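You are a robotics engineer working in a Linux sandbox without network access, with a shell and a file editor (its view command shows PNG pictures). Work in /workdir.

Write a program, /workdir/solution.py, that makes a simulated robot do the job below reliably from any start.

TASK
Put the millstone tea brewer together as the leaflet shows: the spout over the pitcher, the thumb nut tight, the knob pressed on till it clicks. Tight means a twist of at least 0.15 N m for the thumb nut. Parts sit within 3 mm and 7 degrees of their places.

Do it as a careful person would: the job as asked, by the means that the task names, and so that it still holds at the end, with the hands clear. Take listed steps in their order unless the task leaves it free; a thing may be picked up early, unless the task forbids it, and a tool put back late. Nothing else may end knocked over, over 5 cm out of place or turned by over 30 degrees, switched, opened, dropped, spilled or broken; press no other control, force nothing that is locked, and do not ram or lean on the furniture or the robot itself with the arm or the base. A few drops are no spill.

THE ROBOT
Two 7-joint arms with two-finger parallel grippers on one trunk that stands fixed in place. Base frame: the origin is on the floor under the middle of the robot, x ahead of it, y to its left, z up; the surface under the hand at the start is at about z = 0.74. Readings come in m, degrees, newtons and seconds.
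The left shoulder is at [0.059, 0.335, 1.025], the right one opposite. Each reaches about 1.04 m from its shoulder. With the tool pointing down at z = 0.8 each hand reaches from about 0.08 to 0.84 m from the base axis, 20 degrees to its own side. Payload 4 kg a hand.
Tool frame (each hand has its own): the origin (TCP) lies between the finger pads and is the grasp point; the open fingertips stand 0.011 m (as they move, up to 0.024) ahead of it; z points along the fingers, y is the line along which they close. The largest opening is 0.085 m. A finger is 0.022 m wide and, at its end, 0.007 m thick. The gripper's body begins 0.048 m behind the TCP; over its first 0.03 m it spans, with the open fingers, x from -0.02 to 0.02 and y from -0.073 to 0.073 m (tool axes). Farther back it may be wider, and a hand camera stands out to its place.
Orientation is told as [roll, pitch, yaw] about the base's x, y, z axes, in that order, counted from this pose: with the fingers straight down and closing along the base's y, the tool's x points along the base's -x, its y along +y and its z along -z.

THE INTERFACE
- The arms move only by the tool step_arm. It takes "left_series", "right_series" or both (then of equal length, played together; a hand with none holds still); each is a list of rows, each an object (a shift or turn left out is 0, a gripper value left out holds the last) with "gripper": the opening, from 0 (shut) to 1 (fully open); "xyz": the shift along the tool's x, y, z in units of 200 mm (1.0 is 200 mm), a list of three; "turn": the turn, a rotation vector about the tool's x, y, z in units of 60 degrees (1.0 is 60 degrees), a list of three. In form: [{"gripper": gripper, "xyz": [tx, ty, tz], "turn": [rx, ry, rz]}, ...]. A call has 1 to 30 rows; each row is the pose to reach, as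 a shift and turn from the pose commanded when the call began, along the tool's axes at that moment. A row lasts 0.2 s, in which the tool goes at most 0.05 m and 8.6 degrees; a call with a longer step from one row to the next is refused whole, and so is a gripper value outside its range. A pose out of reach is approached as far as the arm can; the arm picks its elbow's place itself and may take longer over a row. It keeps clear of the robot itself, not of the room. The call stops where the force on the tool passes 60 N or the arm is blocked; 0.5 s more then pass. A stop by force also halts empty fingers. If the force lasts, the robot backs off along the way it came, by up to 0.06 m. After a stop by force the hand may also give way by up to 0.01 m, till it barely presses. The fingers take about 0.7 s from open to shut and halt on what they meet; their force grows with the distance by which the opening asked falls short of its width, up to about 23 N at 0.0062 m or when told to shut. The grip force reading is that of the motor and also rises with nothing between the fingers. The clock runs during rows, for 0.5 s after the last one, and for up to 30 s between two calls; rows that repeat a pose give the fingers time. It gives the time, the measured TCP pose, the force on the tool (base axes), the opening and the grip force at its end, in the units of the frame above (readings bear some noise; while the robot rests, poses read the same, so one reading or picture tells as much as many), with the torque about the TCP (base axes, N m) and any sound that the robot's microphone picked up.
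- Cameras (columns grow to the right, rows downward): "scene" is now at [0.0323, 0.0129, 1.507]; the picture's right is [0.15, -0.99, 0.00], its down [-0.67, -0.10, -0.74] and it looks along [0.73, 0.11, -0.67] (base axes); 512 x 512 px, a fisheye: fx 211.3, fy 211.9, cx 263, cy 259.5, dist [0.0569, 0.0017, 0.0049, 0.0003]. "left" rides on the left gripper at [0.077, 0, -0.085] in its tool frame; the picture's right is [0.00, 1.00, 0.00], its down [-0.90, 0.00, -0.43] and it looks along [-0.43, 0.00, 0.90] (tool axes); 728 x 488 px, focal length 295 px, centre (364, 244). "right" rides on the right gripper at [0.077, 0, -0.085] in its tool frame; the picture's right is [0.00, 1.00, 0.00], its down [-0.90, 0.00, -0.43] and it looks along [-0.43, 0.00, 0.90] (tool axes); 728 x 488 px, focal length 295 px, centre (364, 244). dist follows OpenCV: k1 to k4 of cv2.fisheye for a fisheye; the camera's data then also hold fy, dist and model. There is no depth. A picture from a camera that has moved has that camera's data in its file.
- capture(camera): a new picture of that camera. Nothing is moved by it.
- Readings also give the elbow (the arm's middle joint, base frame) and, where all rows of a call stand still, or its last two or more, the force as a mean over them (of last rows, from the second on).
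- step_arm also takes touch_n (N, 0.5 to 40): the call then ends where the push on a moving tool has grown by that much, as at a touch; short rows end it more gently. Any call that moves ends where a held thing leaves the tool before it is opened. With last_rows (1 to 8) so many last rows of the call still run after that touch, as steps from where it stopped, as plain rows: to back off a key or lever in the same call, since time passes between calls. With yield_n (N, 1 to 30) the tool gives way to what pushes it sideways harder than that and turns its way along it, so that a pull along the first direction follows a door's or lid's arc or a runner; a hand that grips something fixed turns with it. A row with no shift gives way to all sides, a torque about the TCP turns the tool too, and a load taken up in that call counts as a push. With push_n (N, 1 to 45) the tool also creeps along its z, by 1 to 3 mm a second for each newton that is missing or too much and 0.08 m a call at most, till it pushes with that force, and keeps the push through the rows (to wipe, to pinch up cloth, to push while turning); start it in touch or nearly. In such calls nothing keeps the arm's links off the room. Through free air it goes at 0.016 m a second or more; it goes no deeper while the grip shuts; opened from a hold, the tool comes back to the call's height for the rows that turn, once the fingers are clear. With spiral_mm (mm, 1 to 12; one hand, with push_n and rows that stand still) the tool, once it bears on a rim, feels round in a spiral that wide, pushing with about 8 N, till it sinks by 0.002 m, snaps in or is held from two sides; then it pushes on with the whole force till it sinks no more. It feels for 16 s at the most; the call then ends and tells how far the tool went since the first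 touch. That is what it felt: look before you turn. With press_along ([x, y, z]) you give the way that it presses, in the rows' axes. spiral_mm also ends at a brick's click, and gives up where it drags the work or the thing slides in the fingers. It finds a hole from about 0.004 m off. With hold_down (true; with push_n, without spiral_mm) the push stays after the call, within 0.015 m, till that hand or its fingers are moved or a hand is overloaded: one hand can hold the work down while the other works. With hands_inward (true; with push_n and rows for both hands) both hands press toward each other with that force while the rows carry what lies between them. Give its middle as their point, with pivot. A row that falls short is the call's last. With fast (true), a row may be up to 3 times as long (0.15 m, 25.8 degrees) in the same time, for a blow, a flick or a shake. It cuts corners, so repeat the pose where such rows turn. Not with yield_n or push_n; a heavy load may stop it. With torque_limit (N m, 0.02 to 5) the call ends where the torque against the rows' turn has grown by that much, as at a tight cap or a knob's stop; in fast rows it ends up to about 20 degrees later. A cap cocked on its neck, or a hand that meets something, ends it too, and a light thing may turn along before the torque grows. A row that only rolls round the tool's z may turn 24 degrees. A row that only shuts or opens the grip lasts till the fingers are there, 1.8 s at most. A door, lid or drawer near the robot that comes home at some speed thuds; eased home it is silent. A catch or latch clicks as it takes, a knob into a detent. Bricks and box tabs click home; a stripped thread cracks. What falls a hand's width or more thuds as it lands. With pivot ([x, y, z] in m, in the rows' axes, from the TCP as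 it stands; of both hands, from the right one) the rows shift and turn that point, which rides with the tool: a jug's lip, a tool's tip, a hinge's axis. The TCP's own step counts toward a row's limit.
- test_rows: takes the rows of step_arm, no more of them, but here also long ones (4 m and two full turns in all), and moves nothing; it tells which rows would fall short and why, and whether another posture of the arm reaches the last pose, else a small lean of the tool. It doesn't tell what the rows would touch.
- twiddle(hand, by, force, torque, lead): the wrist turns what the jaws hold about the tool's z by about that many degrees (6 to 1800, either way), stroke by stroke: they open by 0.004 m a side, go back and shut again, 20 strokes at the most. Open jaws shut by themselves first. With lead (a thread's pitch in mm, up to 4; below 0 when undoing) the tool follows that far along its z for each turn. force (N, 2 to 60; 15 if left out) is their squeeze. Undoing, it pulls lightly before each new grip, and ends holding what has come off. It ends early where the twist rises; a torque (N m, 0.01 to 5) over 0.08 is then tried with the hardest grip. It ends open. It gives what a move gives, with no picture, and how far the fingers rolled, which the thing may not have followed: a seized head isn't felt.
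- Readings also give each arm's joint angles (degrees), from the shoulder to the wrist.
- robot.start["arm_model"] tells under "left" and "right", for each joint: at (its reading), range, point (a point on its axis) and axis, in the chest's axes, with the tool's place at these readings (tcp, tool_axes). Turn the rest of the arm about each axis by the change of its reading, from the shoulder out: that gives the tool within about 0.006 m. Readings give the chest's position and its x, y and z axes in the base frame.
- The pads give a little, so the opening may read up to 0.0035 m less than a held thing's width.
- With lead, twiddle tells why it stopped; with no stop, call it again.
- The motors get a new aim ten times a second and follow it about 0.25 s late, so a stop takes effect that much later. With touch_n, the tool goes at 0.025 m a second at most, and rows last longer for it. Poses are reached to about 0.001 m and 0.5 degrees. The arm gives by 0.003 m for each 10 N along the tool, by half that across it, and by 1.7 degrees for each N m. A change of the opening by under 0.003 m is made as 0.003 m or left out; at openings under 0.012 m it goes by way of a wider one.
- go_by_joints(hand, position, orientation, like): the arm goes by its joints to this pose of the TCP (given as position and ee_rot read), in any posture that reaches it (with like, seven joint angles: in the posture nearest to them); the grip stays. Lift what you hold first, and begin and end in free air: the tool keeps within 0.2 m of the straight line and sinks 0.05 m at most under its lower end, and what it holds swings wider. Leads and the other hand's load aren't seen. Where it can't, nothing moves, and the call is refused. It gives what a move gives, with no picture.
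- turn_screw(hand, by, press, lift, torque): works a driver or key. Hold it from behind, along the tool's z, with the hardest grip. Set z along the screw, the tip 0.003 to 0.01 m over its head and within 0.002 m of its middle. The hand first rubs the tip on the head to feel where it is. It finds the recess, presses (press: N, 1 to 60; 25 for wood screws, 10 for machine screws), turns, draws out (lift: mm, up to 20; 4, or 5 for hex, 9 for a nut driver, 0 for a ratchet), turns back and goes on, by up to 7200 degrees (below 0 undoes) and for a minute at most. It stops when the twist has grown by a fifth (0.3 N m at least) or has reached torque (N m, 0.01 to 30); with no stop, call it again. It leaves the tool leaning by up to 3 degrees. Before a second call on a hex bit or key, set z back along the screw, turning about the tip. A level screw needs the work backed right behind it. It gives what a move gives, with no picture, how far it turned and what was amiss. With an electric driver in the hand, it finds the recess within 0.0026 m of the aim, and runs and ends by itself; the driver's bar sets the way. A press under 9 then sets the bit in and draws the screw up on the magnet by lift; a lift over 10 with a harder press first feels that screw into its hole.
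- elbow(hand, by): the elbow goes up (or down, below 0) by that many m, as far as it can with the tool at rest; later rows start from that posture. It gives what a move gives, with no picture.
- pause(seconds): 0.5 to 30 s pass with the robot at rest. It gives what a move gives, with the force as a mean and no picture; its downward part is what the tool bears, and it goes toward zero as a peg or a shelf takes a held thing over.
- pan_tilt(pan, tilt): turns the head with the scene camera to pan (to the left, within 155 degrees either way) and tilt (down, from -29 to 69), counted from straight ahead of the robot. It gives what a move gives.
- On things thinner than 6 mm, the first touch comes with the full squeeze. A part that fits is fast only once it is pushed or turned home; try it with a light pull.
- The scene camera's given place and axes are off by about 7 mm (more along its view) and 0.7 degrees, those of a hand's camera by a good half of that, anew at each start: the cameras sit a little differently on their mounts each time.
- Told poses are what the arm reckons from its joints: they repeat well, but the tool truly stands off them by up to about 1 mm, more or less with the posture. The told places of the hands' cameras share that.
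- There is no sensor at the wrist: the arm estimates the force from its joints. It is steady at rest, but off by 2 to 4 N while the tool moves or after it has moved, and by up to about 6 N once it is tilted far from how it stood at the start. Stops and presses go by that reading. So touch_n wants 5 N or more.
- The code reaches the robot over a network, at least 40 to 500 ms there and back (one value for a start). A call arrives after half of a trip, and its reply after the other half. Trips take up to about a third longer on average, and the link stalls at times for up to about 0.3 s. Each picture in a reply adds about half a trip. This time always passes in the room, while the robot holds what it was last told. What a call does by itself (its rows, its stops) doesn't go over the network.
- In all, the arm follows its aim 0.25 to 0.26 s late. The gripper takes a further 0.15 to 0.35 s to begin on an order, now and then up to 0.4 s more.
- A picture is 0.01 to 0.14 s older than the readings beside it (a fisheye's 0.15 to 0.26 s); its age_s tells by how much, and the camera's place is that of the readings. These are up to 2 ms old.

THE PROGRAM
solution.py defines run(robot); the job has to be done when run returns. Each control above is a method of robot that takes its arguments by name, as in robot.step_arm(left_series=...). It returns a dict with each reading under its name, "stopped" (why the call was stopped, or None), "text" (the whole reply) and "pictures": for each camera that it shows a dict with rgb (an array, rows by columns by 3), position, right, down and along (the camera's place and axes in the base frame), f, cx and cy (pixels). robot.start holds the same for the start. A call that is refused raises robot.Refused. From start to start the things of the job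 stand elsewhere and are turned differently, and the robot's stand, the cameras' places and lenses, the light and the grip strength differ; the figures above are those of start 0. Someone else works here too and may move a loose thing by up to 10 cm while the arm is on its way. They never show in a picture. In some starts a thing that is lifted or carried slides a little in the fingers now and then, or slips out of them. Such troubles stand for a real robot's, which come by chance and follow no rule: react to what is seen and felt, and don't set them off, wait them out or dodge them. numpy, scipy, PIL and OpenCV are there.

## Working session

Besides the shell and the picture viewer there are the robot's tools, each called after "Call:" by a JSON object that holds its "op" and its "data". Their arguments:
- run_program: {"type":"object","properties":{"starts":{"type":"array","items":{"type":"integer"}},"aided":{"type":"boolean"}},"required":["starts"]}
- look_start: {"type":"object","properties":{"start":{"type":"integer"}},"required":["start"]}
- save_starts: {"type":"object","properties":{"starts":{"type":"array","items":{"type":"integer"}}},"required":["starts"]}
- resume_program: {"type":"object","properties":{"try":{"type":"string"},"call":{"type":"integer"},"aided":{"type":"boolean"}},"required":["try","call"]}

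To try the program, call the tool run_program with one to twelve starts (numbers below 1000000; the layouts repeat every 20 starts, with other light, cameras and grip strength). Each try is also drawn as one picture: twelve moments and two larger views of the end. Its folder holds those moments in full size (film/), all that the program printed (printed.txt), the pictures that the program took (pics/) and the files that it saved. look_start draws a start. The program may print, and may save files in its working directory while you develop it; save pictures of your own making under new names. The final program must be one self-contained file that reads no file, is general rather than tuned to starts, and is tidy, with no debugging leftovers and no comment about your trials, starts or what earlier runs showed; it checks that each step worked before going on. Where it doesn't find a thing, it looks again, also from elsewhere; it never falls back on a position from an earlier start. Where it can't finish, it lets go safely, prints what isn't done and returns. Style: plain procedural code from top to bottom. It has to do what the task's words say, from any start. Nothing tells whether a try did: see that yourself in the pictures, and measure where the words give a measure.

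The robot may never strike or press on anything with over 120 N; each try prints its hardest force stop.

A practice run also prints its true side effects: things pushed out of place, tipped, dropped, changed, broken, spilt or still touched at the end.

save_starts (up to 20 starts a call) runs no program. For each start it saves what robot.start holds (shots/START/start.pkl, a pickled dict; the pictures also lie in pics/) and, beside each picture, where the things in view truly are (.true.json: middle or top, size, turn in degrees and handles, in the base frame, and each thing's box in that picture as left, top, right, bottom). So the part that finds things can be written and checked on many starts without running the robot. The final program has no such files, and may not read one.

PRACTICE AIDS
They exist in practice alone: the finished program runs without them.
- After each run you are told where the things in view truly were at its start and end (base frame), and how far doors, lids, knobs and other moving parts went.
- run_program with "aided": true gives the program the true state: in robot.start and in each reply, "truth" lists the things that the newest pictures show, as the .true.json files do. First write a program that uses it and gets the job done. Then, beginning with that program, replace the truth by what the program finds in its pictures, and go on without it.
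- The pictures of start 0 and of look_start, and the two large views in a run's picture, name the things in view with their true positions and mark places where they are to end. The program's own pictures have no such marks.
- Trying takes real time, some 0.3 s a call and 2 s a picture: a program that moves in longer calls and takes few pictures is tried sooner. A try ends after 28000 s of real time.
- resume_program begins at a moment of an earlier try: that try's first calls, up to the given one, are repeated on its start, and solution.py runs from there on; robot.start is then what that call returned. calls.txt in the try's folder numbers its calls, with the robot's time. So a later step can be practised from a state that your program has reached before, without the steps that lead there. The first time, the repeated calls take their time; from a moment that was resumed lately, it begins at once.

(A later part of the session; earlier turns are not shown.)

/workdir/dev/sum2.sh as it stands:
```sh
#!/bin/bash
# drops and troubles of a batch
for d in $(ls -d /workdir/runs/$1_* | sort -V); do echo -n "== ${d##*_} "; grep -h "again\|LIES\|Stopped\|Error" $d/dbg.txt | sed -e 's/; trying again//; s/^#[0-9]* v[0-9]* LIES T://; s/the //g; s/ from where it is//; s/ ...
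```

Call:
{"op": "run_program", "data": {"starts": [112,113,114,115,116,117,118,119,120,121,122,123]}}

```text
start 112: the program ran to its end; ended at 985 s after 628 calls; force stops 0; side effects: none; picture: runs/033_start112/film.png
truly, at the start (base frame, m): brewer base middle [0.443, -0.018, 0.749], turned -88.0 degrees; brewer pillar middle [0.451, 0.192, 0.788], turned -145.0 degrees; brewer pitcher middle [0.552, 0.128, 0.764], turned 178.0 degrees; brewer cup middle [0.563, -0.149, 0.754], turned 100.0 degrees; spouted mill bed middle [0.322, 0.221, 0.75], turned -51.0 degrees; nylon washer middle [0.33, 0.048, 0.768], turned 103.0 degrees; millstone bowl middle [0.438, -0.22, 0.771], turned 41.0 degrees; crank handle middle [0.278, -0.075, 0.766], turned -10.0 degrees; infuser basket middle [0.333, -0.278, 0.758], turned -87.0 degrees; millstone lid middle [0.308, -0.135, 0.752], turned 163.0 degrees; thumb nut middle [0.408, 0.02, 0.764], turned -59.0 degrees; lid knob middle [0.485, 0.136, 0.75], turned -5.0 degrees; boxed caddy middle [0.535, -0.42, 0.76], turned -86.0 degrees; oolong packet middle [0.435, -0.42, 0.757], turned -86.0 degrees; parts holder middle [0.34, 0.007, 0.757], turned -77.0 degrees; carton leaflet middle [0.675, -0.645, 0.886], turned -90.0 degrees
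truly, at the end (base frame, m): brewer base middle [0.443, -0.018, 0.749], turned -88.0 degrees; brewer pitcher middle [0.444, -0.035, 0.778], turned -177.0 degrees; brewer cup middle [0.446, -0.098, 0.768], turned 153.0 degrees; spouted mill bed middle [0.441, 0.034, 0.832], turned -87.0 degrees; millstone bowl middle [0.441, 0.057, 0.859], turned 92.0 degrees; crank handle middle [0.441, 0.089, 0.894], turned -7.0 degrees; infuser basket middle [0.441, 0.045, 0.88], turned -45.0 degrees; millstone lid middle [0.441, 0.045, 0.904], turned 164.0 degrees; shipping carton left bottom flap middle [0.355, -0.595, 0.748], turned to 0.0 degrees (shut 90.0, open 0.0); shipping carton front bottom flap middle [0.351, -0.625, 0.742], turned to 0.0 degrees (shut 90.0, open 0.0); shipping carton back bottom flap middle [0.351, -0.765, 0.751], turned to 0.0 degrees (shut 90.0, open 0.0); boxed cup pair middle [0.335, -0.42, 0.759], turned -90.0 degrees; shipping carton left wall middle [0.435, -0.595, 0.748], turned to 2.0 degrees (shut 90.0, open 0.0); shipping carton middle [0.435, -0.625, 0.742], turned -90.0 degrees; shipping carton back wall middle [0.435, -0.765, 0.751], turned to 178.0 degrees (shut 90.0, open 0.0); oolong packet middle [0.435, -0.42, 0.757], turned -86.0 degrees
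truly, parts that move: shipping carton left bottom flap turns from 90 (shut) to 0 (open) degrees: 0 at the start, 0 to 0 on the way, 0 at the end; shipping carton front bottom flap turns from 90 (shut) to 0 (open) degrees: 0 at the start, 0 to 0 on the way, 0 at the end; shipping carton back bottom flap turns from 90 (shut) to 0 (open) degrees: 0 at the start, 0 to 0 on the way, 0 at the end; shipping carton left wall turns from 90 (shut) to 0 (open) degrees: 2 at the start, 2 to 2 on the way, 2 at the end; shipping carton back wall turns from 90 (shut) to 0 (open) degrees: 178 at the start, 178 to 178 on the way, 178 at the end
real 1373 cpu 109 done 11 The brewer is put together.

start 113: the program ran to its end; ended at 857 s after 564 calls; force stops 0; side effects: none; picture: runs/033_start113/film.png
truly, at the start (base frame, m): brewer base middle [0.406, 0.099, 0.749], turned -87.0 degrees; brewer pillar middle [0.505, 0.314, 0.788], turned 107.0 degrees; brewer pitcher middle [0.417, 0.266, 0.764], turned 159.0 degrees; brewer cup middle [0.446, -0.068, 0.754], turned -103.0 degrees; spouted mill bed middle [0.298, 0.3, 0.75], turned 0.0 degrees; nylon washer middle [0.309, 0.132, 0.768], turned 93.0 degrees; millstone bowl middle [0.373, -0.163, 0.771], turned -23.0 degrees; infuser basket middle [0.27, -0.043, 0.758], turned -92.0 degrees; millstone lid middle [0.23, -0.143, 0.752], turned 5.0 degrees; thumb nut middle [0.232, 0.171, 0.746], turned -93.0 degrees; lid knob middle [0.487, 0.243, 0.75], turned -45.0 degrees; boxed caddy middle [0.485, -0.32, 0.76], turned -86.0 degrees; brewer leaflet middle [0.616, 0.057, 0.886], turned -86.0 degrees; oolong packet middle [0.385, -0.32, 0.757], turned -86.0 degrees; carton leaflet middle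 [0.625, -0.545, 0.886], turned -90.0 degrees; shipping carton left top flap middle [0.465, -0.495, 0.748], turned to 0.0 degrees (shut 90.0, open 0.0)
truly, at the end (base frame, m): brewer base middle [0.406, 0.098, 0.749], turned -88.0 degrees; brewer pitcher middle [0.407, 0.082, 0.778], turned -177.0 degrees; brewer cup middle [0.41, 0.019, 0.768], turned -103.0 degrees; spouted mill bed middle [0.404, 0.15, 0.832], turned -86.0 degrees; millstone bowl middle [0.403, 0.173, 0.859], turned 93.0 degrees; crank handle middle [0.401, 0.206, 0.894], turned -158.0 degrees; millstone lid middle [0.404, 0.162, 0.904], turned 48.0 degrees; lid knob middle [0.404, 0.162, 0.918], turned -52.0 degrees; shipping carton back bottom flap middle [0.301, -0.665, 0.751], turned to 0.0 degrees (shut 90.0, open 0.0); shipping carton front bottom flap middle [0.301, -0.525, 0.742], turned to 0.0 degrees (shut 90.0, open 0.0); shipping carton left bottom flap middle [0.305, -0.495, 0.748], turned to 0.0 degrees (shut 90.0, open 0.0); shipping carton back wall middle [0.385, -0.665, 0.751], turned to 178.0 degrees (shut 90.0, open 0.0); shipping carton middle [0.385, -0.525, 0.742], turned -90.0 degrees; shipping carton left wall middle [0.385, -0.495, 0.748], turned to 2.0 degrees (shut 90.0, open 0.0); shipping carton back top flap middle [0.469, -0.665, 0.751], turned to 0.0 degrees (shut 90.0, open 0.0); shipping carton front top flap middle [0.469, -0.525, 0.742], turned to 0.0 degrees (shut 90.0, open 0.0)
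truly, parts that move: shipping carton left top flap turns from 90 (shut) to 0 (open) degrees: 0 at the start, 0 to 0 on the way, 0 at the end; shipping carton back bottom flap turns from 90 (shut) to 0 (open) degrees: 0 at the start, 0 to 0 on the way, 0 at the end; shipping carton front bottom flap turns from 90 (shut) to 0 (open) degrees: 0 at the start, 0 to 0 on the way, 0 at the end; shipping carton left bottom flap turns from 90 (shut) to 0 (open) degrees: 0 at the start, 0 to 0 on the way, 0 at the end; shipping carton back wall turns from 90 (shut) to 0 (open) degrees: 178 at the start, 178 to 178 on the way, 178 at the end; shipping carton left wall turns from 90 (shut) to 0 (open) degrees: 2 at the start, 2 to 2 on the way, 2 at the end; shipping carton back top flap turns from 90 (shut) to 0 (open) degrees: 0 at the start, 0 to 0 on the way, 0 at the end; shipping carton front top flap turns from 90 (shut) to 0 (open) degrees: 0 at the start, 0 to 0 on the way, 0 at the end
real 1254 cpu 89 done 11 The brewer is put together.

start 114: the program ran to its end; ended at 915 s after 561 calls; force stops 0; side effects: none; picture: runs/033_start114/film.png
truly, at the start (base frame, m): brewer base middle [0.415, 0.005, 0.749], turned -90.0 degrees; brewer pillar middle [0.238, -0.067, 0.788], turned -1.0 degrees; brewer pitcher middle [0.479, 0.167, 0.764], turned -19.0 degrees; brewer cup middle [0.345, -0.291, 0.754], turned 110.0 degrees; spouted mill bed middle [0.319, 0.189, 0.75], turned 87.0 degrees; nylon washer middle [0.311, 0.071, 0.768], turned 97.0 degrees; millstone bowl middle [0.401, -0.178, 0.771], turned 58.0 degrees; crank handle middle [0.239, 0.071, 0.766], turned 87.0 degrees; infuser basket middle [0.262, -0.143, 0.758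], turned 14.0 degrees; millstone lid middle [0.502, -0.214, 0.752], turned 133.0 degrees; thumb nut middle [0.213, 0.146, 0.746], turned 38.0 degrees; lid knob middle [0.52, -0.039, 0.75], turned 176.0 degrees; parts holder middle [0.316, 0.029, 0.757], turned -83.0 degrees; carton leaflet middle [0.625, -0.645, 0.886], turned -90.0 degrees; brewer leaflet middle [0.628, -0.007, 0.886], turned -89.0 degrees; boxed caddy middle [0.485, -0.42, 0.76], turned -86.0 degrees
truly, at the end (base frame, m): brewer base middle [0.415, 0.005, 0.749], turned -90.0 degrees; brewer pillar middle [0.415, 0.069, 0.796], turned 2.0 degrees; brewer pitcher middle [0.415, -0.011, 0.778], turned -178.0 degrees; brewer cup middle [0.415, -0.075, 0.768], turned 131.0 degrees; spouted mill bed middle [0.416, 0.057, 0.832], turned -88.0 degrees; nylon washer middle [0.415, 0.069, 0.83], turned 92.0 degrees; millstone bowl middle [0.415, 0.08, 0.859], turned 90.0 degrees; crank handle middle [0.415, 0.113, 0.894], turned 77.0 degrees; infuser basket middle [0.415, 0.07, 0.88], turned 17.0 degrees; millstone lid middle [0.415, 0.07, 0.904], turned 154.0 degrees; shipping carton left bottom flap middle [0.305, -0.595, 0.748], turned to 0.0 degrees (shut 90.0, open 0.0); shipping carton front bottom flap middle [0.301, -0.625, 0.742], turned to 0.0 degrees (shut 90.0, open 0.0); shipping carton left wall middle [0.385, -0.595, 0.748], turned to 2.0 degrees (shut 90.0, open 0.0); shipping carton back bottom flap middle [0.301, -0.765, 0.751], turned to 0.0 degrees (shut 90.0, open 0.0); shipping carton middle [0.385, -0.625, 0.742], turned -90.0 degrees; boxed cup pair middle [0.285, -0.42, 0.759], turned -90.0 degrees
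truly, parts that move: shipping carton left top flap turns from 90 (shut) to 0 (open) degrees: 0 at the start, 0 to 0 on the way, 0 at the end; shipping carton left bottom flap turns from 90 (shut) to 0 (open) degrees: 0 at the start, 0 to 0 on the way, 0 at the end; shipping carton front bottom flap turns from 90 (shut) to 0 (open) degrees: 0 at the start, 0 to 0 on the way, 0 at the end; shipping carton left wall turns from 90 (shut) to 0 (open) degrees: 2 at the start, 2 to 2 on the way, 2 at the end; shipping carton back bottom flap turns from 90 (shut) to 0 (open) degrees: 0 at the start, 0 to 0 on the way, 0 at the end
real 1346 cpu 95 done 11 The brewer is put together.

start 115: the program ran to its end; ended at 993 s after 555 calls; force stops 0; side effects: none; picture: runs/033_start115/film.png
truly, at the start (base frame, m): brewer base middle [0.41, 0.098, 0.749], turned -92.0 degrees; brewer pillar middle [0.513, 0.131, 0.788], turned -104.0 degrees; brewer pitcher middle [0.489, 0.297, 0.764], turned -84.0 degrees; brewer cup middle [0.509, 0.044, 0.754], turned 96.0 degrees; spouted mill bed middle [0.282, 0.294, 0.75], turned 76.0 degrees; nylon washer middle [0.296, 0.189, 0.768], turned 94.0 degrees; millstone bowl middle [0.441, -0.135, 0.771], turned -135.0 degrees; infuser basket middle [0.249, 0.02, 0.758], turned -3.0 degrees; millstone lid middle [0.31, -0.158, 0.752], turned -82.0 degrees; thumb nut middle [0.311, -0.034, 0.746], turned 1.0 degrees; lid knob middle [0.424, 0.245, 0.75], turned 147.0 degrees; brewer leaflet middle [0.625, 0.105, 0.886], turned -90.0 degrees; boxed caddy middle [0.485, -0.32, 0.76], turned -86.0 degrees; oolong packet middle [0.385, -0.32, 0.757], turned -86.0 degrees; boxed cup pair middle [0.285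, -0.32, 0.759], turned -90.0 degrees; parts holder middle [0.299, 0.147, 0.757], turned -86.0 degrees
truly, at the end (base frame, m): brewer base middle [0.41, 0.098, 0.749], turned -92.0 degrees; brewer pitcher middle [0.41, 0.081, 0.778], turned 178.0 degrees; brewer cup middle [0.407, 0.018, 0.768], turned 145.0 degrees; spouted mill bed middle [0.413, 0.15, 0.832], turned -91.0 degrees; millstone bowl middle [0.414, 0.174, 0.859], turned 88.0 degrees; crank handle middle [0.416, 0.206, 0.894], turned 1.0 degrees; millstone lid middle [0.412, 0.162, 0.904], turned -44.0 degrees; lid knob middle [0.412, 0.162, 0.918], turned 115.0 degrees; shipping carton back bottom flap middle [0.301, -0.665, 0.751], turned to 0.0 degrees (shut 90.0, open 0.0); shipping carton front bottom flap middle [0.301, -0.525, 0.742], turned to 0.0 degrees (shut 90.0, open 0.0); shipping carton left bottom flap middle [0.305, -0.495, 0.748], turned to 0.0 degrees (shut 90.0, open 0.0); shipping carton back wall middle [0.385, -0.665, 0.751], turned to 178.0 degrees (shut 90.0, open 0.0); shipping carton middle [0.385, -0.525, 0.742], turned -90.0 degrees; shipping carton left wall middle [0.385, -0.495, 0.748], turned to 2.0 degrees (shut 90.0, open 0.0); shipping carton back top flap middle [0.469, -0.665, 0.751], turned to 0.0 degrees (shut 90.0, open 0.0); shipping carton front top flap middle [0.469, -0.525, 0.742], turned to 0.0 degrees (shut 90.0, open 0.0)
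truly, parts that move: shipping carton left top flap turns from 90 (shut) to 0 (open) degrees: 0 at the start, 0 to 0 on the way, 0 at the end; shipping carton back bottom flap turns from 90 (shut) to 0 (open) degrees: 0 at the start, 0 to 0 on the way, 0 at the end; shipping carton front bottom flap turns from 90 (shut) to 0 (open) degrees: 0 at the start, 0 to 0 on the way, 0 at the end; shipping carton left bottom flap turns from 90 (shut) to 0 (open) degrees: 0 at the start, 0 to 0 on the way, 0 at the end; shipping carton back wall turns from 90 (shut) to 0 (open) degrees: 178 at the start, 178 to 178 on the way, 178 at the end; shipping carton left wall turns from 90 (shut) to 0 (open) degrees: 2 at the start, 2 to 2 on the way, 2 at the end; shipping carton back top flap turns from 90 (shut) to 0 (open) degrees: 0 at the start, 0 to 0 on the way, 0 at the end; shipping carton front top flap turns from 90 (shut) to 0 (open) degrees: 0 at the start, 0 to 0 on the way, 0 at the end
real 1369 cpu 99 done 11 The brewer is put together.

start 116: the program ran to its end; ended at 1058 s after 602 calls; force stops 0; side effects: none; picture: runs/033_start116/film.png
truly, at the start (base frame, m): brewer base middle [0.515, 0.155, 0.749], turned -90.0 degrees; brewer pillar middle [0.53, 0.346, 0.788], turned 165.0 degrees; brewer pitcher middle [0.606, 0.358, 0.764], turned -177.0 degrees; brewer cup middle [0.614, 0.031, 0.754], turned 85.0 degrees; spouted mill bed middle [0.43, 0.367, 0.75], turned -86.0 degrees; nylon washer middle [0.354, 0.206, 0.768], turned 85.0 degrees; millstone bowl middle [0.514, -0.024, 0.771], turned -33.0 degrees; crank handle middle [0.453, -0.107, 0.766], turned 171.0 degrees; infuser basket middle [0.405, 0.042, 0.758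], turned -174.0 degrees; millstone lid middle [0.399, -0.038, 0.752], turned -82.0 degrees; thumb nut middle [0.499, 0.183, 0.764], turned -85.0 degrees; lid knob middle [0.436, 0.165, 0.75], turned 124.0 degrees; oolong packet middle [0.485, -0.27, 0.757], turned -86.0 degrees; boxed caddy middle [0.585, -0.27, 0.76], turned -86.0 degrees; boxed cup pair middle [0.385, -0.27, 0.759], turned -90.0 degrees; parts holder middle [0.351, 0.165, 0.757], turned -95.0 degrees
truly, at the end (base frame, m): brewer base middle [0.515, 0.155, 0.749], turned -90.0 degrees; brewer pitcher middle [0.516, 0.138, 0.778], turned 179.0 degrees; brewer cup middle [0.515, 0.075, 0.768], turned 139.0 degrees; spouted mill bed middle [0.515, 0.207, 0.832], turned -88.0 degrees; millstone bowl middle [0.515, 0.231, 0.859], turned 89.0 degrees; crank handle middle [0.515, 0.263, 0.894], turned -151.0 degrees; millstone lid middle [0.515, 0.219, 0.904], turned -52.0 degrees; lid knob middle [0.515, 0.219, 0.918], turned 75.0 degrees; shipping carton back bottom flap middle [0.401, -0.615, 0.751], turned to 0.0 degrees (shut 90.0, open 0.0); shipping carton front bottom flap middle [0.401, -0.475, 0.742], turned to 0.0 degrees (shut 90.0, open 0.0); shipping carton left bottom flap middle [0.405, -0.445, 0.748], turned to 0.0 degrees (shut 90.0, open 0.0); shipping carton back wall middle [0.485, -0.615, 0.751], turned to 178.0 degrees (shut 90.0, open 0.0); shipping carton left wall middle [0.485, -0.445, 0.748], turned to 2.0 degrees (shut 90.0, open 0.0); shipping carton back top flap middle [0.569, -0.615, 0.751], turned to 0.0 degrees (shut 90.0, open 0.0); red tape gun middle [0.479, -0.839, 0.769], turned 0.0 degrees; boxed cup pair middle [0.385, -0.27, 0.759], turned -90.0 degrees
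truly, parts that move: shipping carton back bottom flap turns from 90 (shut) to 0 (open) degrees: 0 at the start, 0 to 0 on the way, 0 at the end; shipping carton front bottom flap turns from 90 (shut) to 0 (open) degrees: 0 at the start, 0 to 0 on the way, 0 at the end; shipping carton left bottom flap turns from 90 (shut) to 0 (open) degrees: 0 at the start, 0 to 0 on the way, 0 at the end; shipping carton back wall turns from 90 (shut) to 0 (open) degrees: 178 at the start, 178 to 178 on the way, 178 at the end; shipping carton left wall turns from 90 (shut) to 0 (open) degrees: 2 at the start, 2 to 2 on the way, 2 at the end; shipping carton back top flap turns from 90 (shut) to 0 (open) degrees: 0 at the start, 0 to 0 on the way, 0 at the end
real 1447 cpu 114 done 11 The brewer is put together.

start 117: the program ran to its end; ended at 840 s after 557 calls; force stops 0; side effects: none; picture: runs/033_start117/film.png
truly, at the start (base frame, m): brewer base middle [0.515, 0.155, 0.749], turned -90.0 degrees; brewer pillar middle [0.488, 0.366, 0.788], turned 82.0 degrees; brewer pitcher middle [0.575, 0.344, 0.764], turned 171.0 degrees; brewer cup middle [0.56, -0.033, 0.754], turned 95.0 degrees; spouted mill bed middle [0.402, 0.326, 0.75], turned -91.0 degrees; nylon washer middle [0.411, 0.22, 0.768], turned 98.0 degrees; millstone bowl middle [0.551, -0.13, 0.771], turned -136.0 degrees; crank handle middle [0.372, -0.037, 0.766], turned 174.0 degrees; infuser basket middle [0.443, -0.036, 0.758], turned 81.0 degrees; millstone lid middle [0.45, -0.144, 0.752], turned -176.0 degrees; thumb nut middle [0.492, 0.239, 0.764], turned 163.0 degrees; lid knob middle [0.606, 0.266, 0.75], turned -50.0 degrees; oolong packet middle [0.485,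 -0.27, 0.757], turned -86.0 degrees; brewer leaflet middle [0.725, 0.155, 0.886], turned -90.0 degrees; boxed caddy middle [0.585, -0.27, 0.76], turned -86.0 degrees; boxed cup pair middle [0.385, -0.27, 0.759], turned -90.0 degrees
truly, at the end (base frame, m): brewer base middle [0.515, 0.155, 0.749], turned -90.0 degrees; brewer pitcher middle [0.515, 0.139, 0.778], turned 180.0 degrees; brewer cup middle [0.515, 0.075, 0.768], turned 103.0 degrees; spouted mill bed middle [0.515, 0.207, 0.832], turned -88.0 degrees; millstone bowl middle [0.514, 0.231, 0.859], turned 90.0 degrees; crank handle middle [0.514, 0.264, 0.894], turned -145.0 degrees; millstone lid middle [0.516, 0.219, 0.904], turned -136.0 degrees; lid knob middle [0.516, 0.219, 0.918], turned -49.0 degrees; shipping carton back bottom flap middle [0.401, -0.615, 0.751], turned to 0.0 degrees (shut 90.0, open 0.0); shipping carton front bottom flap middle [0.401, -0.475, 0.742], turned to 0.0 degrees (shut 90.0, open 0.0); shipping carton left bottom flap middle [0.405, -0.445, 0.748], turned to 0.0 degrees (shut 90.0, open 0.0); shipping carton back wall middle [0.485, -0.615, 0.751], turned to 178.0 degrees (shut 90.0, open 0.0); shipping carton middle [0.485, -0.475, 0.742], turned -90.0 degrees; shipping carton left wall middle [0.485, -0.445, 0.748], turned to 2.0 degrees (shut 90.0, open 0.0); shipping carton back top flap middle [0.569, -0.615, 0.751], turned to 0.0 degrees (shut 90.0, open 0.0); red tape gun middle [0.479, -0.839, 0.769], turned 0.0 degrees
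truly, parts that move: shipping carton back bottom flap turns from 90 (shut) to 0 (open) degrees: 0 at the start, 0 to 0 on the way, 0 at the end; shipping carton front bottom flap turns from 90 (shut) to 0 (open) degrees: 0 at the start, 0 to 0 on the way, 0 at the end; shipping carton left bottom flap turns from 90 (shut) to 0 (open) degrees: 0 at the start, 0 to 0 on the way, 0 at the end; shipping carton back wall turns from 90 (shut) to 0 (open) degrees: 178 at the start, 178 to 178 on the way, 178 at the end; shipping carton left top flap turns from 90 (shut) to 0 (open) degrees: 0 at the start, 0 to 0 on the way, 0 at the end; shipping carton left wall turns from 90 (shut) to 0 (open) degrees: 2 at the start, 2 to 2 on the way, 2 at the end; shipping carton back top flap turns from 90 (shut) to 0 (open) degrees: 0 at the start, 0 to 0 on the way, 0 at the end
real 1293 cpu 101 done 11 The brewer is put together.

start 118: the program ran to its end; ended at 1044 s after 629 calls; force stops 0; side effects: none; picture: runs/033_start118/film.png
truly, at the start (base frame, m): brewer base middle [0.407, 0.045, 0.749], turned -92.0 degrees; brewer pillar middle [0.43, 0.29, 0.788], turned -45.0 degrees; brewer pitcher middle [0.512, 0.209, 0.764], turned -110.0 degrees; brewer cup middle [0.442, -0.108, 0.754], turned 86.0 degrees; spouted mill bed middle [0.307, 0.263, 0.75], turned 116.0 degrees; nylon washer middle [0.238, 0.089, 0.768], turned 93.0 degrees; millstone bowl middle [0.344, -0.223, 0.771], turned 130.0 degrees; infuser basket middle [0.275, -0.086, 0.758], turned -78.0 degrees; millstone lid middle [0.249, -0.21, 0.752], turned 93.0 degrees; thumb nut middle [0.238, 0.199, 0.746], turned -140.0 degrees; lid knob middle [0.517, -0.023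, 0.75], turned 7.0 degrees; brewer leaflet middle [0.629, 0.024, 0.886], turned -90.0 degrees; boxed caddy middle [0.485, -0.37, 0.76], turned -86.0 degrees; carton leaflet middle [0.625, -0.595, 0.886], turned -90.0 degrees; oolong packet middle [0.385, -0.37, 0.757], turned -86.0 degrees; shipping carton left top flap middle [0.465, -0.545, 0.748], turned to 0.0 degrees (shut 90.0, open 0.0)
truly, at the end (base frame, m): brewer base middle [0.407, 0.045, 0.749], turned -92.0 degrees; brewer pitcher middle [0.407, 0.029, 0.778], turned 176.0 degrees; brewer cup middle [0.404, -0.035, 0.768], turned 93.0 degrees; spouted mill bed middle [0.409, 0.097, 0.832], turned -94.0 degrees; millstone bowl middle [0.41, 0.122, 0.859], turned 87.0 degrees; crank handle middle [0.412, 0.154, 0.894], turned -80.0 degrees; millstone lid middle [0.409, 0.11, 0.904], turned 129.0 degrees; shipping carton front bottom flap middle [0.301, -0.575, 0.742], turned to 0.0 degrees (shut 90.0, open 0.0); shipping carton left bottom flap middle [0.305, -0.545, 0.748], turned to 0.0 degrees (shut 90.0, open 0.0); shipping carton back bottom flap middle [0.301, -0.715, 0.751], turned to 0.0 degrees (shut 90.0, open 0.0); shipping carton middle [0.385, -0.575, 0.742], turned -90.0 degrees; shipping carton left wall middle [0.385, -0.545, 0.748], turned to 2.0 degrees (shut 90.0, open 0.0); shipping carton back wall middle [0.385, -0.715, 0.751], turned to 178.0 degrees (shut 90.0, open 0.0); boxed cup pair middle [0.285, -0.37, 0.759], turned -90.0 degrees; shipping carton left top flap middle [0.465, -0.545, 0.748], turned to 0.0 degrees (shut 90.0, open 0.0); shipping carton front top flap middle [0.469, -0.575, 0.742], turned to 0.0 degrees (shut 90.0, open 0.0)
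truly, parts that move: shipping carton left top flap turns from 90 (shut) to 0 (open) degrees: 0 at the start, 0 to 0 on the way, 0 at the end; shipping carton front bottom flap turns from 90 (shut) to 0 (open) degrees: 0 at the start, 0 to 0 on the way, 0 at the end; shipping carton left bottom flap turns from 90 (shut) to 0 (open) degrees: 0 at the start, 0 to 0 on the way, 0 at the end; shipping carton back bottom flap turns from 90 (shut) to 0 (open) degrees: 0 at the start, 0 to 0 on the way, 0 at the end; shipping carton left wall turns from 90 (shut) to 0 (open) degrees: 2 at the start, 2 to 2 on the way, 2 at the end; shipping carton back wall turns from 90 (shut) to 0 (open) degrees: 178 at the start, 178 to 178 on the way, 178 at the end; shipping carton front top flap turns from 90 (shut) to 0 (open) degrees: 0 at the start, 0 to 0 on the way, 0 at the end
real 1445 cpu 101 done 11 The brewer is put together.

start 119: the program ran to its end; ended at 954 s after 580 calls; force stops 0; side effects: none; picture: runs/033_start119/film.png
truly, at the start (base frame, m): brewer base middle [0.529, 0.154, 0.749], turned -91.0 degrees; brewer pillar middle [0.501, 0.353, 0.788], turned -179.0 degrees; brewer pitcher middle [0.594, 0.349, 0.764], turned -44.0 degrees; brewer cup middle [0.473, -0.041, 0.754], turned -130.0 degrees; spouted mill bed middle [0.361, 0.377, 0.75], turned -140.0 degrees; nylon washer middle [0.407, 0.213, 0.768], turned 86.0 degrees; millstone bowl middle [0.492, -0.151, 0.771], turned -146.0 degrees; crank handle middle [0.626, 0.194, 0.766], turned -146.0 degrees; infuser basket middle [0.401, 0.049, 0.758], turned 77.0 degrees; millstone lid middle [0.375, -0.083, 0.752], turned -42.0 degrees; thumb nut middle [0.547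, 0.159, 0.764], turned 54.0 degrees; lid knob middle [0.612, 0.261, 0.75], turned -45.0 degrees; parts holder middle [0.404, 0.171, 0.757], turned -94.0 degrees; boxed cup pair middle [0.385, -0.27, 0.759], turned -90.0 degrees; oolong packet middle [0.485, -0.27, 0.757], turned -86.0 degrees; brewer leaflet middle [0.722, 0.148, 0.886], turned -91.0 degrees
truly, at the end (base frame, m): brewer base middle [0.529, 0.154, 0.749], turned -91.0 degrees; brewer pillar middle [0.531, 0.218, 0.796], turned -180.0 degrees; brewer pitcher middle [0.529, 0.138, 0.778], turned -179.0 degrees; brewer cup middle [0.528, 0.074, 0.768], turned -121.0 degrees; spouted mill bed middle [0.531, 0.206, 0.832], turned -89.0 degrees; millstone bowl middle [0.531, 0.23, 0.859], turned 88.0 degrees; crank handle middle [0.532, 0.262, 0.894], turned -80.0 degrees; infuser basket middle [0.531, 0.218, 0.88], turned 103.0 degrees; millstone lid middle [0.531, 0.219, 0.904], turned -11.0 degrees; lid knob middle [0.531, 0.219, 0.918], turned -88.0 degrees; shipping carton back bottom flap middle [0.401, -0.615, 0.751], turned to 0.0 degrees (shut 90.0, open 0.0); shipping carton front bottom flap middle [0.401, -0.475, 0.742], turned to 0.0 degrees (shut 90.0, open 0.0); shipping carton left bottom flap middle [0.405, -0.445, 0.748], turned to 0.0 degrees (shut 90.0, open 0.0); shipping carton back wall middle [0.485, -0.615, 0.751], turned to 178.0 degrees (shut 90.0, open 0.0); shipping carton left wall middle [0.485, -0.445, 0.748], turned to 2.0 degrees (shut 90.0, open 0.0); shipping carton back top flap middle [0.569, -0.615, 0.751], turned to 0.0 degrees (shut 90.0, open 0.0)
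truly, parts that move: shipping carton back bottom flap turns from 90 (shut) to 0 (open) degrees: 0 at the start, 0 to 0 on the way, 0 at the end; shipping carton front bottom flap turns from 90 (shut) to 0 (open) degrees: 0 at the start, 0 to 0 on the way, 0 at the end; shipping carton left bottom flap turns from 90 (shut) to 0 (open) degrees: 0 at the start, 0 to 0 on the way, 0 at the end; shipping carton back wall turns from 90 (shut) to 0 (open) degrees: 178 at the start, 178 to 178 on the way, 178 at the end; shipping carton left wall turns from 90 (shut) to 0 (open) degrees: 2 at the start, 2 to 2 on the way, 2 at the end; shipping carton back top flap turns from 90 (shut) to 0 (open) degrees: 0 at the start, 0 to 0 on the way, 0 at the end
real 1406 cpu 111 done 11 The brewer is put together.

start 120: the program ran to its end; ended at 782 s after 535 calls; force stops 0; side effects: none; picture: runs/033_start120/film.png
truly, at the start (base frame, m): brewer base middle [0.609, 0.209, 0.749], turned 84.0 degrees; brewer pillar middle [0.592, 0.382, 0.788], turned -86.0 degrees; brewer pitcher middle [0.664, 0.419, 0.764], turned -160.0 degrees; brewer cup middle [0.429, -0.102, 0.754], turned -57.0 degrees; spouted mill bed middle [0.461, 0.381, 0.75], turned 63.0 degrees; nylon washer middle [0.45, 0.269, 0.768], turned 90.0 degrees; millstone bowl middle [0.629, 0.024, 0.771], turned -159.0 degrees; crank handle middle [0.382, 0.164, 0.766], turned -123.0 degrees; infuser basket middle [0.451, 0.102, 0.758], turned 68.0 degrees; millstone lid middle [0.549, -0.077, 0.752], turned 84.0 degrees; thumb nut middle [0.646, 0.233, 0.764], turned -99.0 degrees; lid knob middle [0.51, 0.021, 0.75], turned 69.0 degrees; oolong packet middle [0.535, -0.22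, 0.757], turned -86.0 degrees; parts holder middle [0.451, 0.227, 0.757], turned -90.0 degrees; boxed cup pair middle [0.435, -0.22, 0.759], turned -90.0 degrees; boxed caddy middle [0.635, -0.22, 0.76], turned -86.0 degrees
truly, at the end (base frame, m): brewer base middle [0.609, 0.209, 0.749], turned 84.0 degrees; brewer pillar middle [0.602, 0.145, 0.796], turned -95.0 degrees; brewer pitcher middle [0.611, 0.224, 0.778], turned -6.0 degrees; brewer cup middle [0.617, 0.289, 0.768], turned -14.0 degrees; spouted mill bed middle [0.603, 0.157, 0.832], turned 85.0 degrees; millstone bowl middle [0.601, 0.133, 0.859], turned -96.0 degrees; crank handle middle [0.598, 0.101, 0.894], turned -117.0 degrees; infuser basket middle [0.602, 0.144, 0.88], turned 75.0 degrees; millstone lid middle [0.602, 0.144, 0.904], turned 106.0 degrees; lid knob middle [0.602, 0.144, 0.918], turned 83.0 degrees; shipping carton back bottom flap middle [0.451, -0.565, 0.751], turned to 0.0 degrees (shut 90.0, open 0.0); shipping carton front bottom flap middle [0.451, -0.425, 0.742], turned to 0.0 degrees (shut 90.0, open 0.0); shipping carton back wall middle [0.535, -0.565, 0.751], turned to 178.0 degrees (shut 90.0, open 0.0); shipping carton left bottom flap middle [0.455, -0.395, 0.748], turned to 0.0 degrees (shut 90.0, open 0.0); red tape gun middle [0.529, -0.79, 0.769], turned 0.0 degrees; shipping carton left wall middle [0.535, -0.395, 0.748], turned to 2.0 degrees (shut 90.0, open 0.0)
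truly, parts that move: shipping carton back bottom flap turns from 90 (shut) to 0 (open) degrees: 0 at the start, 0 to 0 on the way, 0 at the end; shipping carton front bottom flap turns from 90 (shut) to 0 (open) degrees: 0 at the start, 0 to 0 on the way, 0 at the end; shipping carton back wall turns from 90 (shut) to 0 (open) degrees: 178 at the start, 178 to 178 on the way, 178 at the end; shipping carton left bottom flap turns from 90 (shut) to 0 (open) degrees: 0 at the start, 0 to 0 on the way, 0 at the end; shipping carton left wall turns from 90 (shut) to 0 (open) degrees: 2 at the start, 2 to 2 on the way, 2 at the end
real 1157 cpu 85 done 11 The brewer is put together.

start 121: the program ran to its end; ended at 964 s after 607 calls; force stops 0; side effects: none; picture: runs/033_start121/film.png
truly, at the start (base frame, m): brewer base middle [0.514, 0.036, 0.749], turned -37.0 degrees; brewer pillar middle [0.475, 0.243, 0.788], turned -151.0 degrees; brewer pitcher middle [0.416, 0.168, 0.764], turned -61.0 degrees; brewer cup middle [0.654, 0.061, 0.754], turned -47.0 degrees; spouted mill bed middle [0.303, 0.111, 0.75], turned 22.0 degrees; nylon washer middle [0.443, -0.053, 0.768], turned 120.0 degrees; millstone bowl middle [0.693, -0.035, 0.771], turned 133.0 degrees; crank handle middle [0.603, 0.085, 0.766], turned -133.0 degrees; infuser basket middle [0.637, -0.207, 0.758], turned -42.0 degrees; millstone lid middle [0.715, -0.137, 0.752], turned 44.0 degrees; thumb nut middle [0.34, 0.154, 0.746], turned -30.0 degrees; lid knob middle [0.359, 0.196, 0.75], turned -35.0 degrees; brewer leaflet middle [0.686, 0.198, 0.886], turned -45.0 degrees; parts holder middle [0.464, -0.09, 0.757], turned -60.0 degrees
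truly, at the end (base frame, m): brewer base middle [0.514, 0.036, 0.749], turned -37.0 degrees; brewer pitcher middle [0.527, 0.026, 0.778], turned -126.0 degrees; brewer cup middle [0.579, -0.011, 0.768], turned -31.0 degrees; spouted mill bed middle [0.472, 0.067, 0.832], turned -35.0 degrees; millstone bowl middle [0.453, 0.081, 0.859], turned 143.0 degrees; crank handle middle [0.427, 0.1, 0.894], turned -160.0 degrees; infuser basket middle [0.462, 0.075, 0.88], turned -4.0 degrees; millstone lid middle [0.462, 0.075, 0.904], turned 78.0 degrees; lid knob middle [0.462, 0.075, 0.918], turned -42.0 degrees
real 1389 cpu 96 done 11 The brewer is put together.

start 122: the program ran to its end; ended at 882 s after 509 calls; force stops 0; side effects: none; picture: runs/033_start122/film.png
truly, at the start (base frame, m): brewer base middle [0.508, 0.214, 0.749], turned -86.0 degrees; brewer pillar middle [0.606, 0.28, 0.788], turned -15.0 degrees; brewer pitcher middle [0.59, 0.404, 0.764], turned -26.0 degrees; brewer cup middle [0.608, 0.111, 0.754], turned 89.0 degrees; spouted mill bed middle [0.354, 0.39, 0.75], turned -83.0 degrees; nylon washer middle [0.397, 0.27, 0.768], turned 88.0 degrees; millstone bowl middle [0.567, -0.021, 0.771], turned 111.0 degrees; crank handle middle [0.415, 0.036, 0.766], turned -85.0 degrees; infuser basket middle [0.354, 0.104, 0.758], turned 105.0 degrees; millstone lid middle [0.37, -0.029, 0.752], turned 133.0 degrees; lid knob middle [0.478, 0.404, 0.75], turned -117.0 degrees; boxed caddy middle [0.585, -0.22, 0.76], turned -86.0 degrees; oolong packet middle [0.485, -0.22, 0.757], turned -86.0 degrees; brewer leaflet middle [0.722, 0.206, 0.886], turned -90.0 degrees; boxed cup pair middle [0.385, -0.22,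 0.759], turned -90.0 degrees; parts holder middle [0.395, 0.228, 0.757], turned -92.0 degrees
truly, at the end (base frame, m): brewer base middle [0.508, 0.214, 0.749], turned -86.0 degrees; brewer pillar middle [0.503, 0.277, 0.796], turned 5.0 degrees; brewer pitcher middle [0.509, 0.197, 0.778], turned -175.0 degrees; brewer cup middle [0.513, 0.133, 0.768], turned 142.0 degrees; spouted mill bed middle [0.504, 0.265, 0.832], turned -85.0 degrees; millstone bowl middle [0.502, 0.288, 0.859], turned 94.0 degrees; crank handle middle [0.5, 0.321, 0.894], turned -50.0 degrees; millstone lid middle [0.503, 0.276, 0.904], turned 177.0 degrees; lid knob middle [0.503, 0.276, 0.918], turned -161.0 degrees; shipping carton back bottom flap middle [0.401, -0.565, 0.751], turned to 0.0 degrees (shut 90.0, open 0.0); shipping carton front bottom flap middle [0.401, -0.425, 0.742], turned to 0.0 degrees (shut 90.0, open 0.0); shipping carton back wall middle [0.485, -0.565, 0.751], turned to 178.0 degrees (shut 90.0, open 0.0); shipping carton left bottom flap middle [0.405, -0.395, 0.748], turned to 0.0 degrees (shut 90.0, open 0.0); red tape gun middle [0.479, -0.789, 0.769], turned 0.0 degrees; shipping carton middle [0.485, -0.425, 0.742], turned -90.0 degrees; shipping carton left wall middle [0.485, -0.395, 0.748], turned to 2.0 degrees (shut 90.0, open 0.0)
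truly, parts that move: shipping carton left top flap turns from 90 (shut) to 0 (open) degrees: 0 at the start, 0 to 0 on the way, 0 at the end; shipping carton left wall turns from 90 (shut) to 0 (open) degrees: 2 at the start, 2 to 2 on the way, 2 at the end; shipping carton back bottom flap turns from 90 (shut) to 0 (open) degrees: 0 at the start, 0 to 0 on the way, 0 at the end; shipping carton front bottom flap turns from 90 (shut) to 0 (open) degrees: 0 at the start, 0 to 0 on the way, 0 at the end; shipping carton back wall turns from 90 (shut) to 0 (open) degrees: 178 at the start, 178 to 178 on the way, 178 at the end; shipping carton left bottom flap turns from 90 (shut) to 0 (open) degrees: 0 at the start, 0 to 0 on the way, 0 at the end
real 1219 cpu 77 done 11 The brewer is put together.

start 123: the program ran to its end; ended at 955 s after 509 calls; force stops 0; side effects: none; picture: runs/033_start123/film.png
truly, at the start (base frame, m): brewer base middle [0.472, 0.119, 0.749], turned -91.0 degrees; brewer pillar middle [0.544, 0.282, 0.788], turned 49.0 degrees; brewer pitcher middle [0.466, 0.292, 0.764], turned -91.0 degrees; brewer cup middle [0.568, 0.044, 0.754], turned 90.0 degrees; spouted mill bed middle [0.296, 0.335, 0.75], turned -31.0 degrees; nylon washer middle [0.331, 0.204, 0.768], turned 89.0 degrees; millstone bowl middle [0.473, -0.063, 0.771], turned 162.0 degrees; crank handle middle [0.382, 0.039, 0.766], turned -169.0 degrees; infuser basket middle [0.312, 0.028, 0.758], turned -127.0 degrees; millstone lid middle [0.345, -0.145, 0.752], turned 30.0 degrees; thumb nut middle [0.411, 0.374, 0.746], turned -174.0 degrees; lid knob middle [0.396, -0.069, 0.75], turned -8.0 degrees; brewer leaflet middle [0.675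, 0.155, 0.886], turned -90.0 degrees; boxed caddy middle [0.535, -0.27, 0.76], turned -86.0 degrees; oolong packet middle [0.435, -0.27, 0.757], turned -86.0 degrees; parts holder middle [0.33, 0.162, 0.757], turned -91.0 degrees
truly, at the end (base frame, m): brewer base middle [0.472, 0.119, 0.749], turned -91.0 degrees; brewer pitcher middle [0.472, 0.102, 0.778], turned -179.0 degrees; brewer cup middle [0.471, 0.039, 0.768], turned 139.0 degrees; spouted mill bed middle [0.474, 0.171, 0.832], turned -89.0 degrees; millstone bowl middle [0.474, 0.195, 0.859], turned 88.0 degrees; crank handle middle [0.475, 0.227, 0.894], turned -137.0 degrees; millstone lid middle [0.474, 0.184, 0.904], turned 69.0 degrees; lid knob middle [0.474, 0.184, 0.918], turned 18.0 degrees; shipping carton back bottom flap middle [0.351, -0.615, 0.751], turned to 0.0 degrees (shut 90.0, open 0.0); shipping carton front bottom flap middle [0.351, -0.475, 0.742], turned to 0.0 degrees (shut 90.0, open 0.0); shipping carton back wall middle [0.435, -0.615, 0.751], turned to 178.0 degrees (shut 90.0, open 0.0); shipping carton left bottom flap middle [0.355, -0.445, 0.748], turned to 0.0 degrees (shut 90.0, open 0.0); shipping carton middle [0.435, -0.475, 0.742], turned -90.0 degrees; shipping carton left wall middle [0.435, -0.445, 0.748], turned to 2.0 degrees (shut 90.0, open 0.0); shipping carton back top flap middle [0.519, -0.615, 0.751], turned to 0.0 degrees (shut 90.0, open 0.0); red tape gun middle [0.429, -0.84, 0.769], turned 0.0 degrees
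truly, parts that move: shipping carton back bottom flap turns from 90 (shut) to 0 (open) degrees: 0 at the start, 0 to 0 on the way, 0 at the end; shipping carton front bottom flap turns from 90 (shut) to 0 (open) degrees: 0 at the start, 0 to 0 on the way, 0 at the end; shipping carton back wall turns from 90 (shut) to 0 (open) degrees: 178 at the start, 178 to 178 on the way, 178 at the end; shipping carton left bottom flap turns from 90 (shut) to 0 (open) degrees: 0 at the start, 0 to 0 on the way, 0 at the end; shipping carton left wall turns from 90 (shut) to 0 (open) degrees: 2 at the start, 2 to 2 on the way, 2 at the end; shipping carton back top flap turns from 90 (shut) to 0 (open) degrees: 0 at the start, 0 to 0 on the way, 0 at the end
real 1292 cpu 82 done 11 The brewer is put together.
```

```bash
cd /workdir; dev/sum2.sh 033; for d in runs/033_*; do echo -n "${d##*_} "; grep "inspect knob" $d/dbg.txt | sed 's/.*knob //; s/ -\?0\. *\].*/]/' | tr '\n' ' '; grep -c snap $d/dbg.txt; done; cat /tmp/a.txt /tmp/b.txt | wc -l; grep -h BAD /tmp/a.txt /tmp/b.txt
```

```text
== start112 #117 step_arm {'push_n': 7, 'spiral_mm': 2.5} [0.4415, 0.0444, 0.8226];basket is not where it was;
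== start113 #69 step_arm {'push_n': 7, 'spiral_mm': 2.5} [0.4041, 0.1625, 0.8226] ;bowl is not where it was;
== start114 #209 step_arm {'push_n': 7, 'spiral_mm': 2.5} [0.3714, 0.0698, 0.8533];
== start115 #93 step_arm {'push_n': 7, 'spiral_mm': 2.5} [0.4116, 0.1596, 0.8231] ;
== start116 cup is not where it was;
== start117 
== start118 #70 step_arm {'push_n': 7, 'spiral_mm': 2.5} [0.4081, 0.1112, 0.8229] ;knob is not where it was;
== start119 knob is not where it was;
== start120 #92 step_arm {'push_n': 7, 'spiral_mm': 2.5} [0.6001, 0.1447, 0.8224] ;
== start121 cup is not where it was;
== start122 
== start123 
start112 [-0.1 0.2 1.6 -0.5 0.1] [-0. 0.2 0.3 0.2 -0.2] [-0.3 -0. -0.2 -1.2 0.] 1
start113 [0.6 -0.3 1.5 0. -0.5] [0.6 -0.3 0.7 0.2 -0.1] [0.3 -0.8 0.7 -0.9 0.1] 1
start114 [-0.1 0.6 1. 0.6 -0.2] [-0. 0.3 -0.1 0.1 -0.7] [0.1 0.2 0.7 -0.2 -0.3] 1
start115 [-0.2 0.5 1.2 -0.5 -1.] [-0.9 0.3 0.5 -0.2 -0.4] [-1. 0.3 -0.1 -1. -0.1] 1
start116 [0.4 -0. 3.1 -0.3 -0.8] [0.3 -0. 1.7 0.6 -0.1] [0.1 -0.2 0.5 -0.8 0.] 1
start117 [0.8 0.3 1.9 -0.1 -0.6] [0.3 0.4 1.6 -0. 0.] [0.6 0.2 0.6 -0.7 -0.4] 1
start118 [-0.1 0.7 1.3 -0.2 -0.4] [0.2 0.8 0. 0.3 -0.1] [0.3 0.2 0.3 -0. -0.6] [0.2 -0.6 0.6 0.3 -1.1] [0.1 -0.6 0.6 -0.6 -0.7] 1
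start119 [0.7 -0.2 1.9 0. 0.] [0.1 0.1 -0.3 -0.2 -0.3] [0.5 -0.3 0.3 -0.6 0.1] 1
start120 [-0.5 0.1 0.7 0.1 -0.7] [-0.2 0.2 0.3 0.2 -0.8] [-0.4 0.2 0.2 0.3 0.3] 1
start121 [0.2 -0.5 1.4 0.3 -0.1] [0.5 -0.2 0.4 0.1 -0.2] [-0.4 0.7 0.6 0.1 -0.2] [-0.1 0.6 0.6 -0.5 -0.7] 1
start122 [-0. -0.6 0.6 -0.4 -0.6] [0.5 -0.9 0.5 -0.1 -0.4] [0.1 -1. 0. -1.2 0.4] 1
start123 [0.8 -0.3 1.2 -0.3 -0.4] [0.6 -0.3 1. -0.1 -0.9] [0.3 -0.4 0.4 -0.7 0.2] 1
26
69 032_start20 89 bowl BAD e999 t 90  w0.00 off130 267s
72 032_start22 46 washer BAD e172 t 180 58 w0.28 off27 173s
70 032_start21 46 washer BAD e131 t 0 71 w0.28 off1 142s
```

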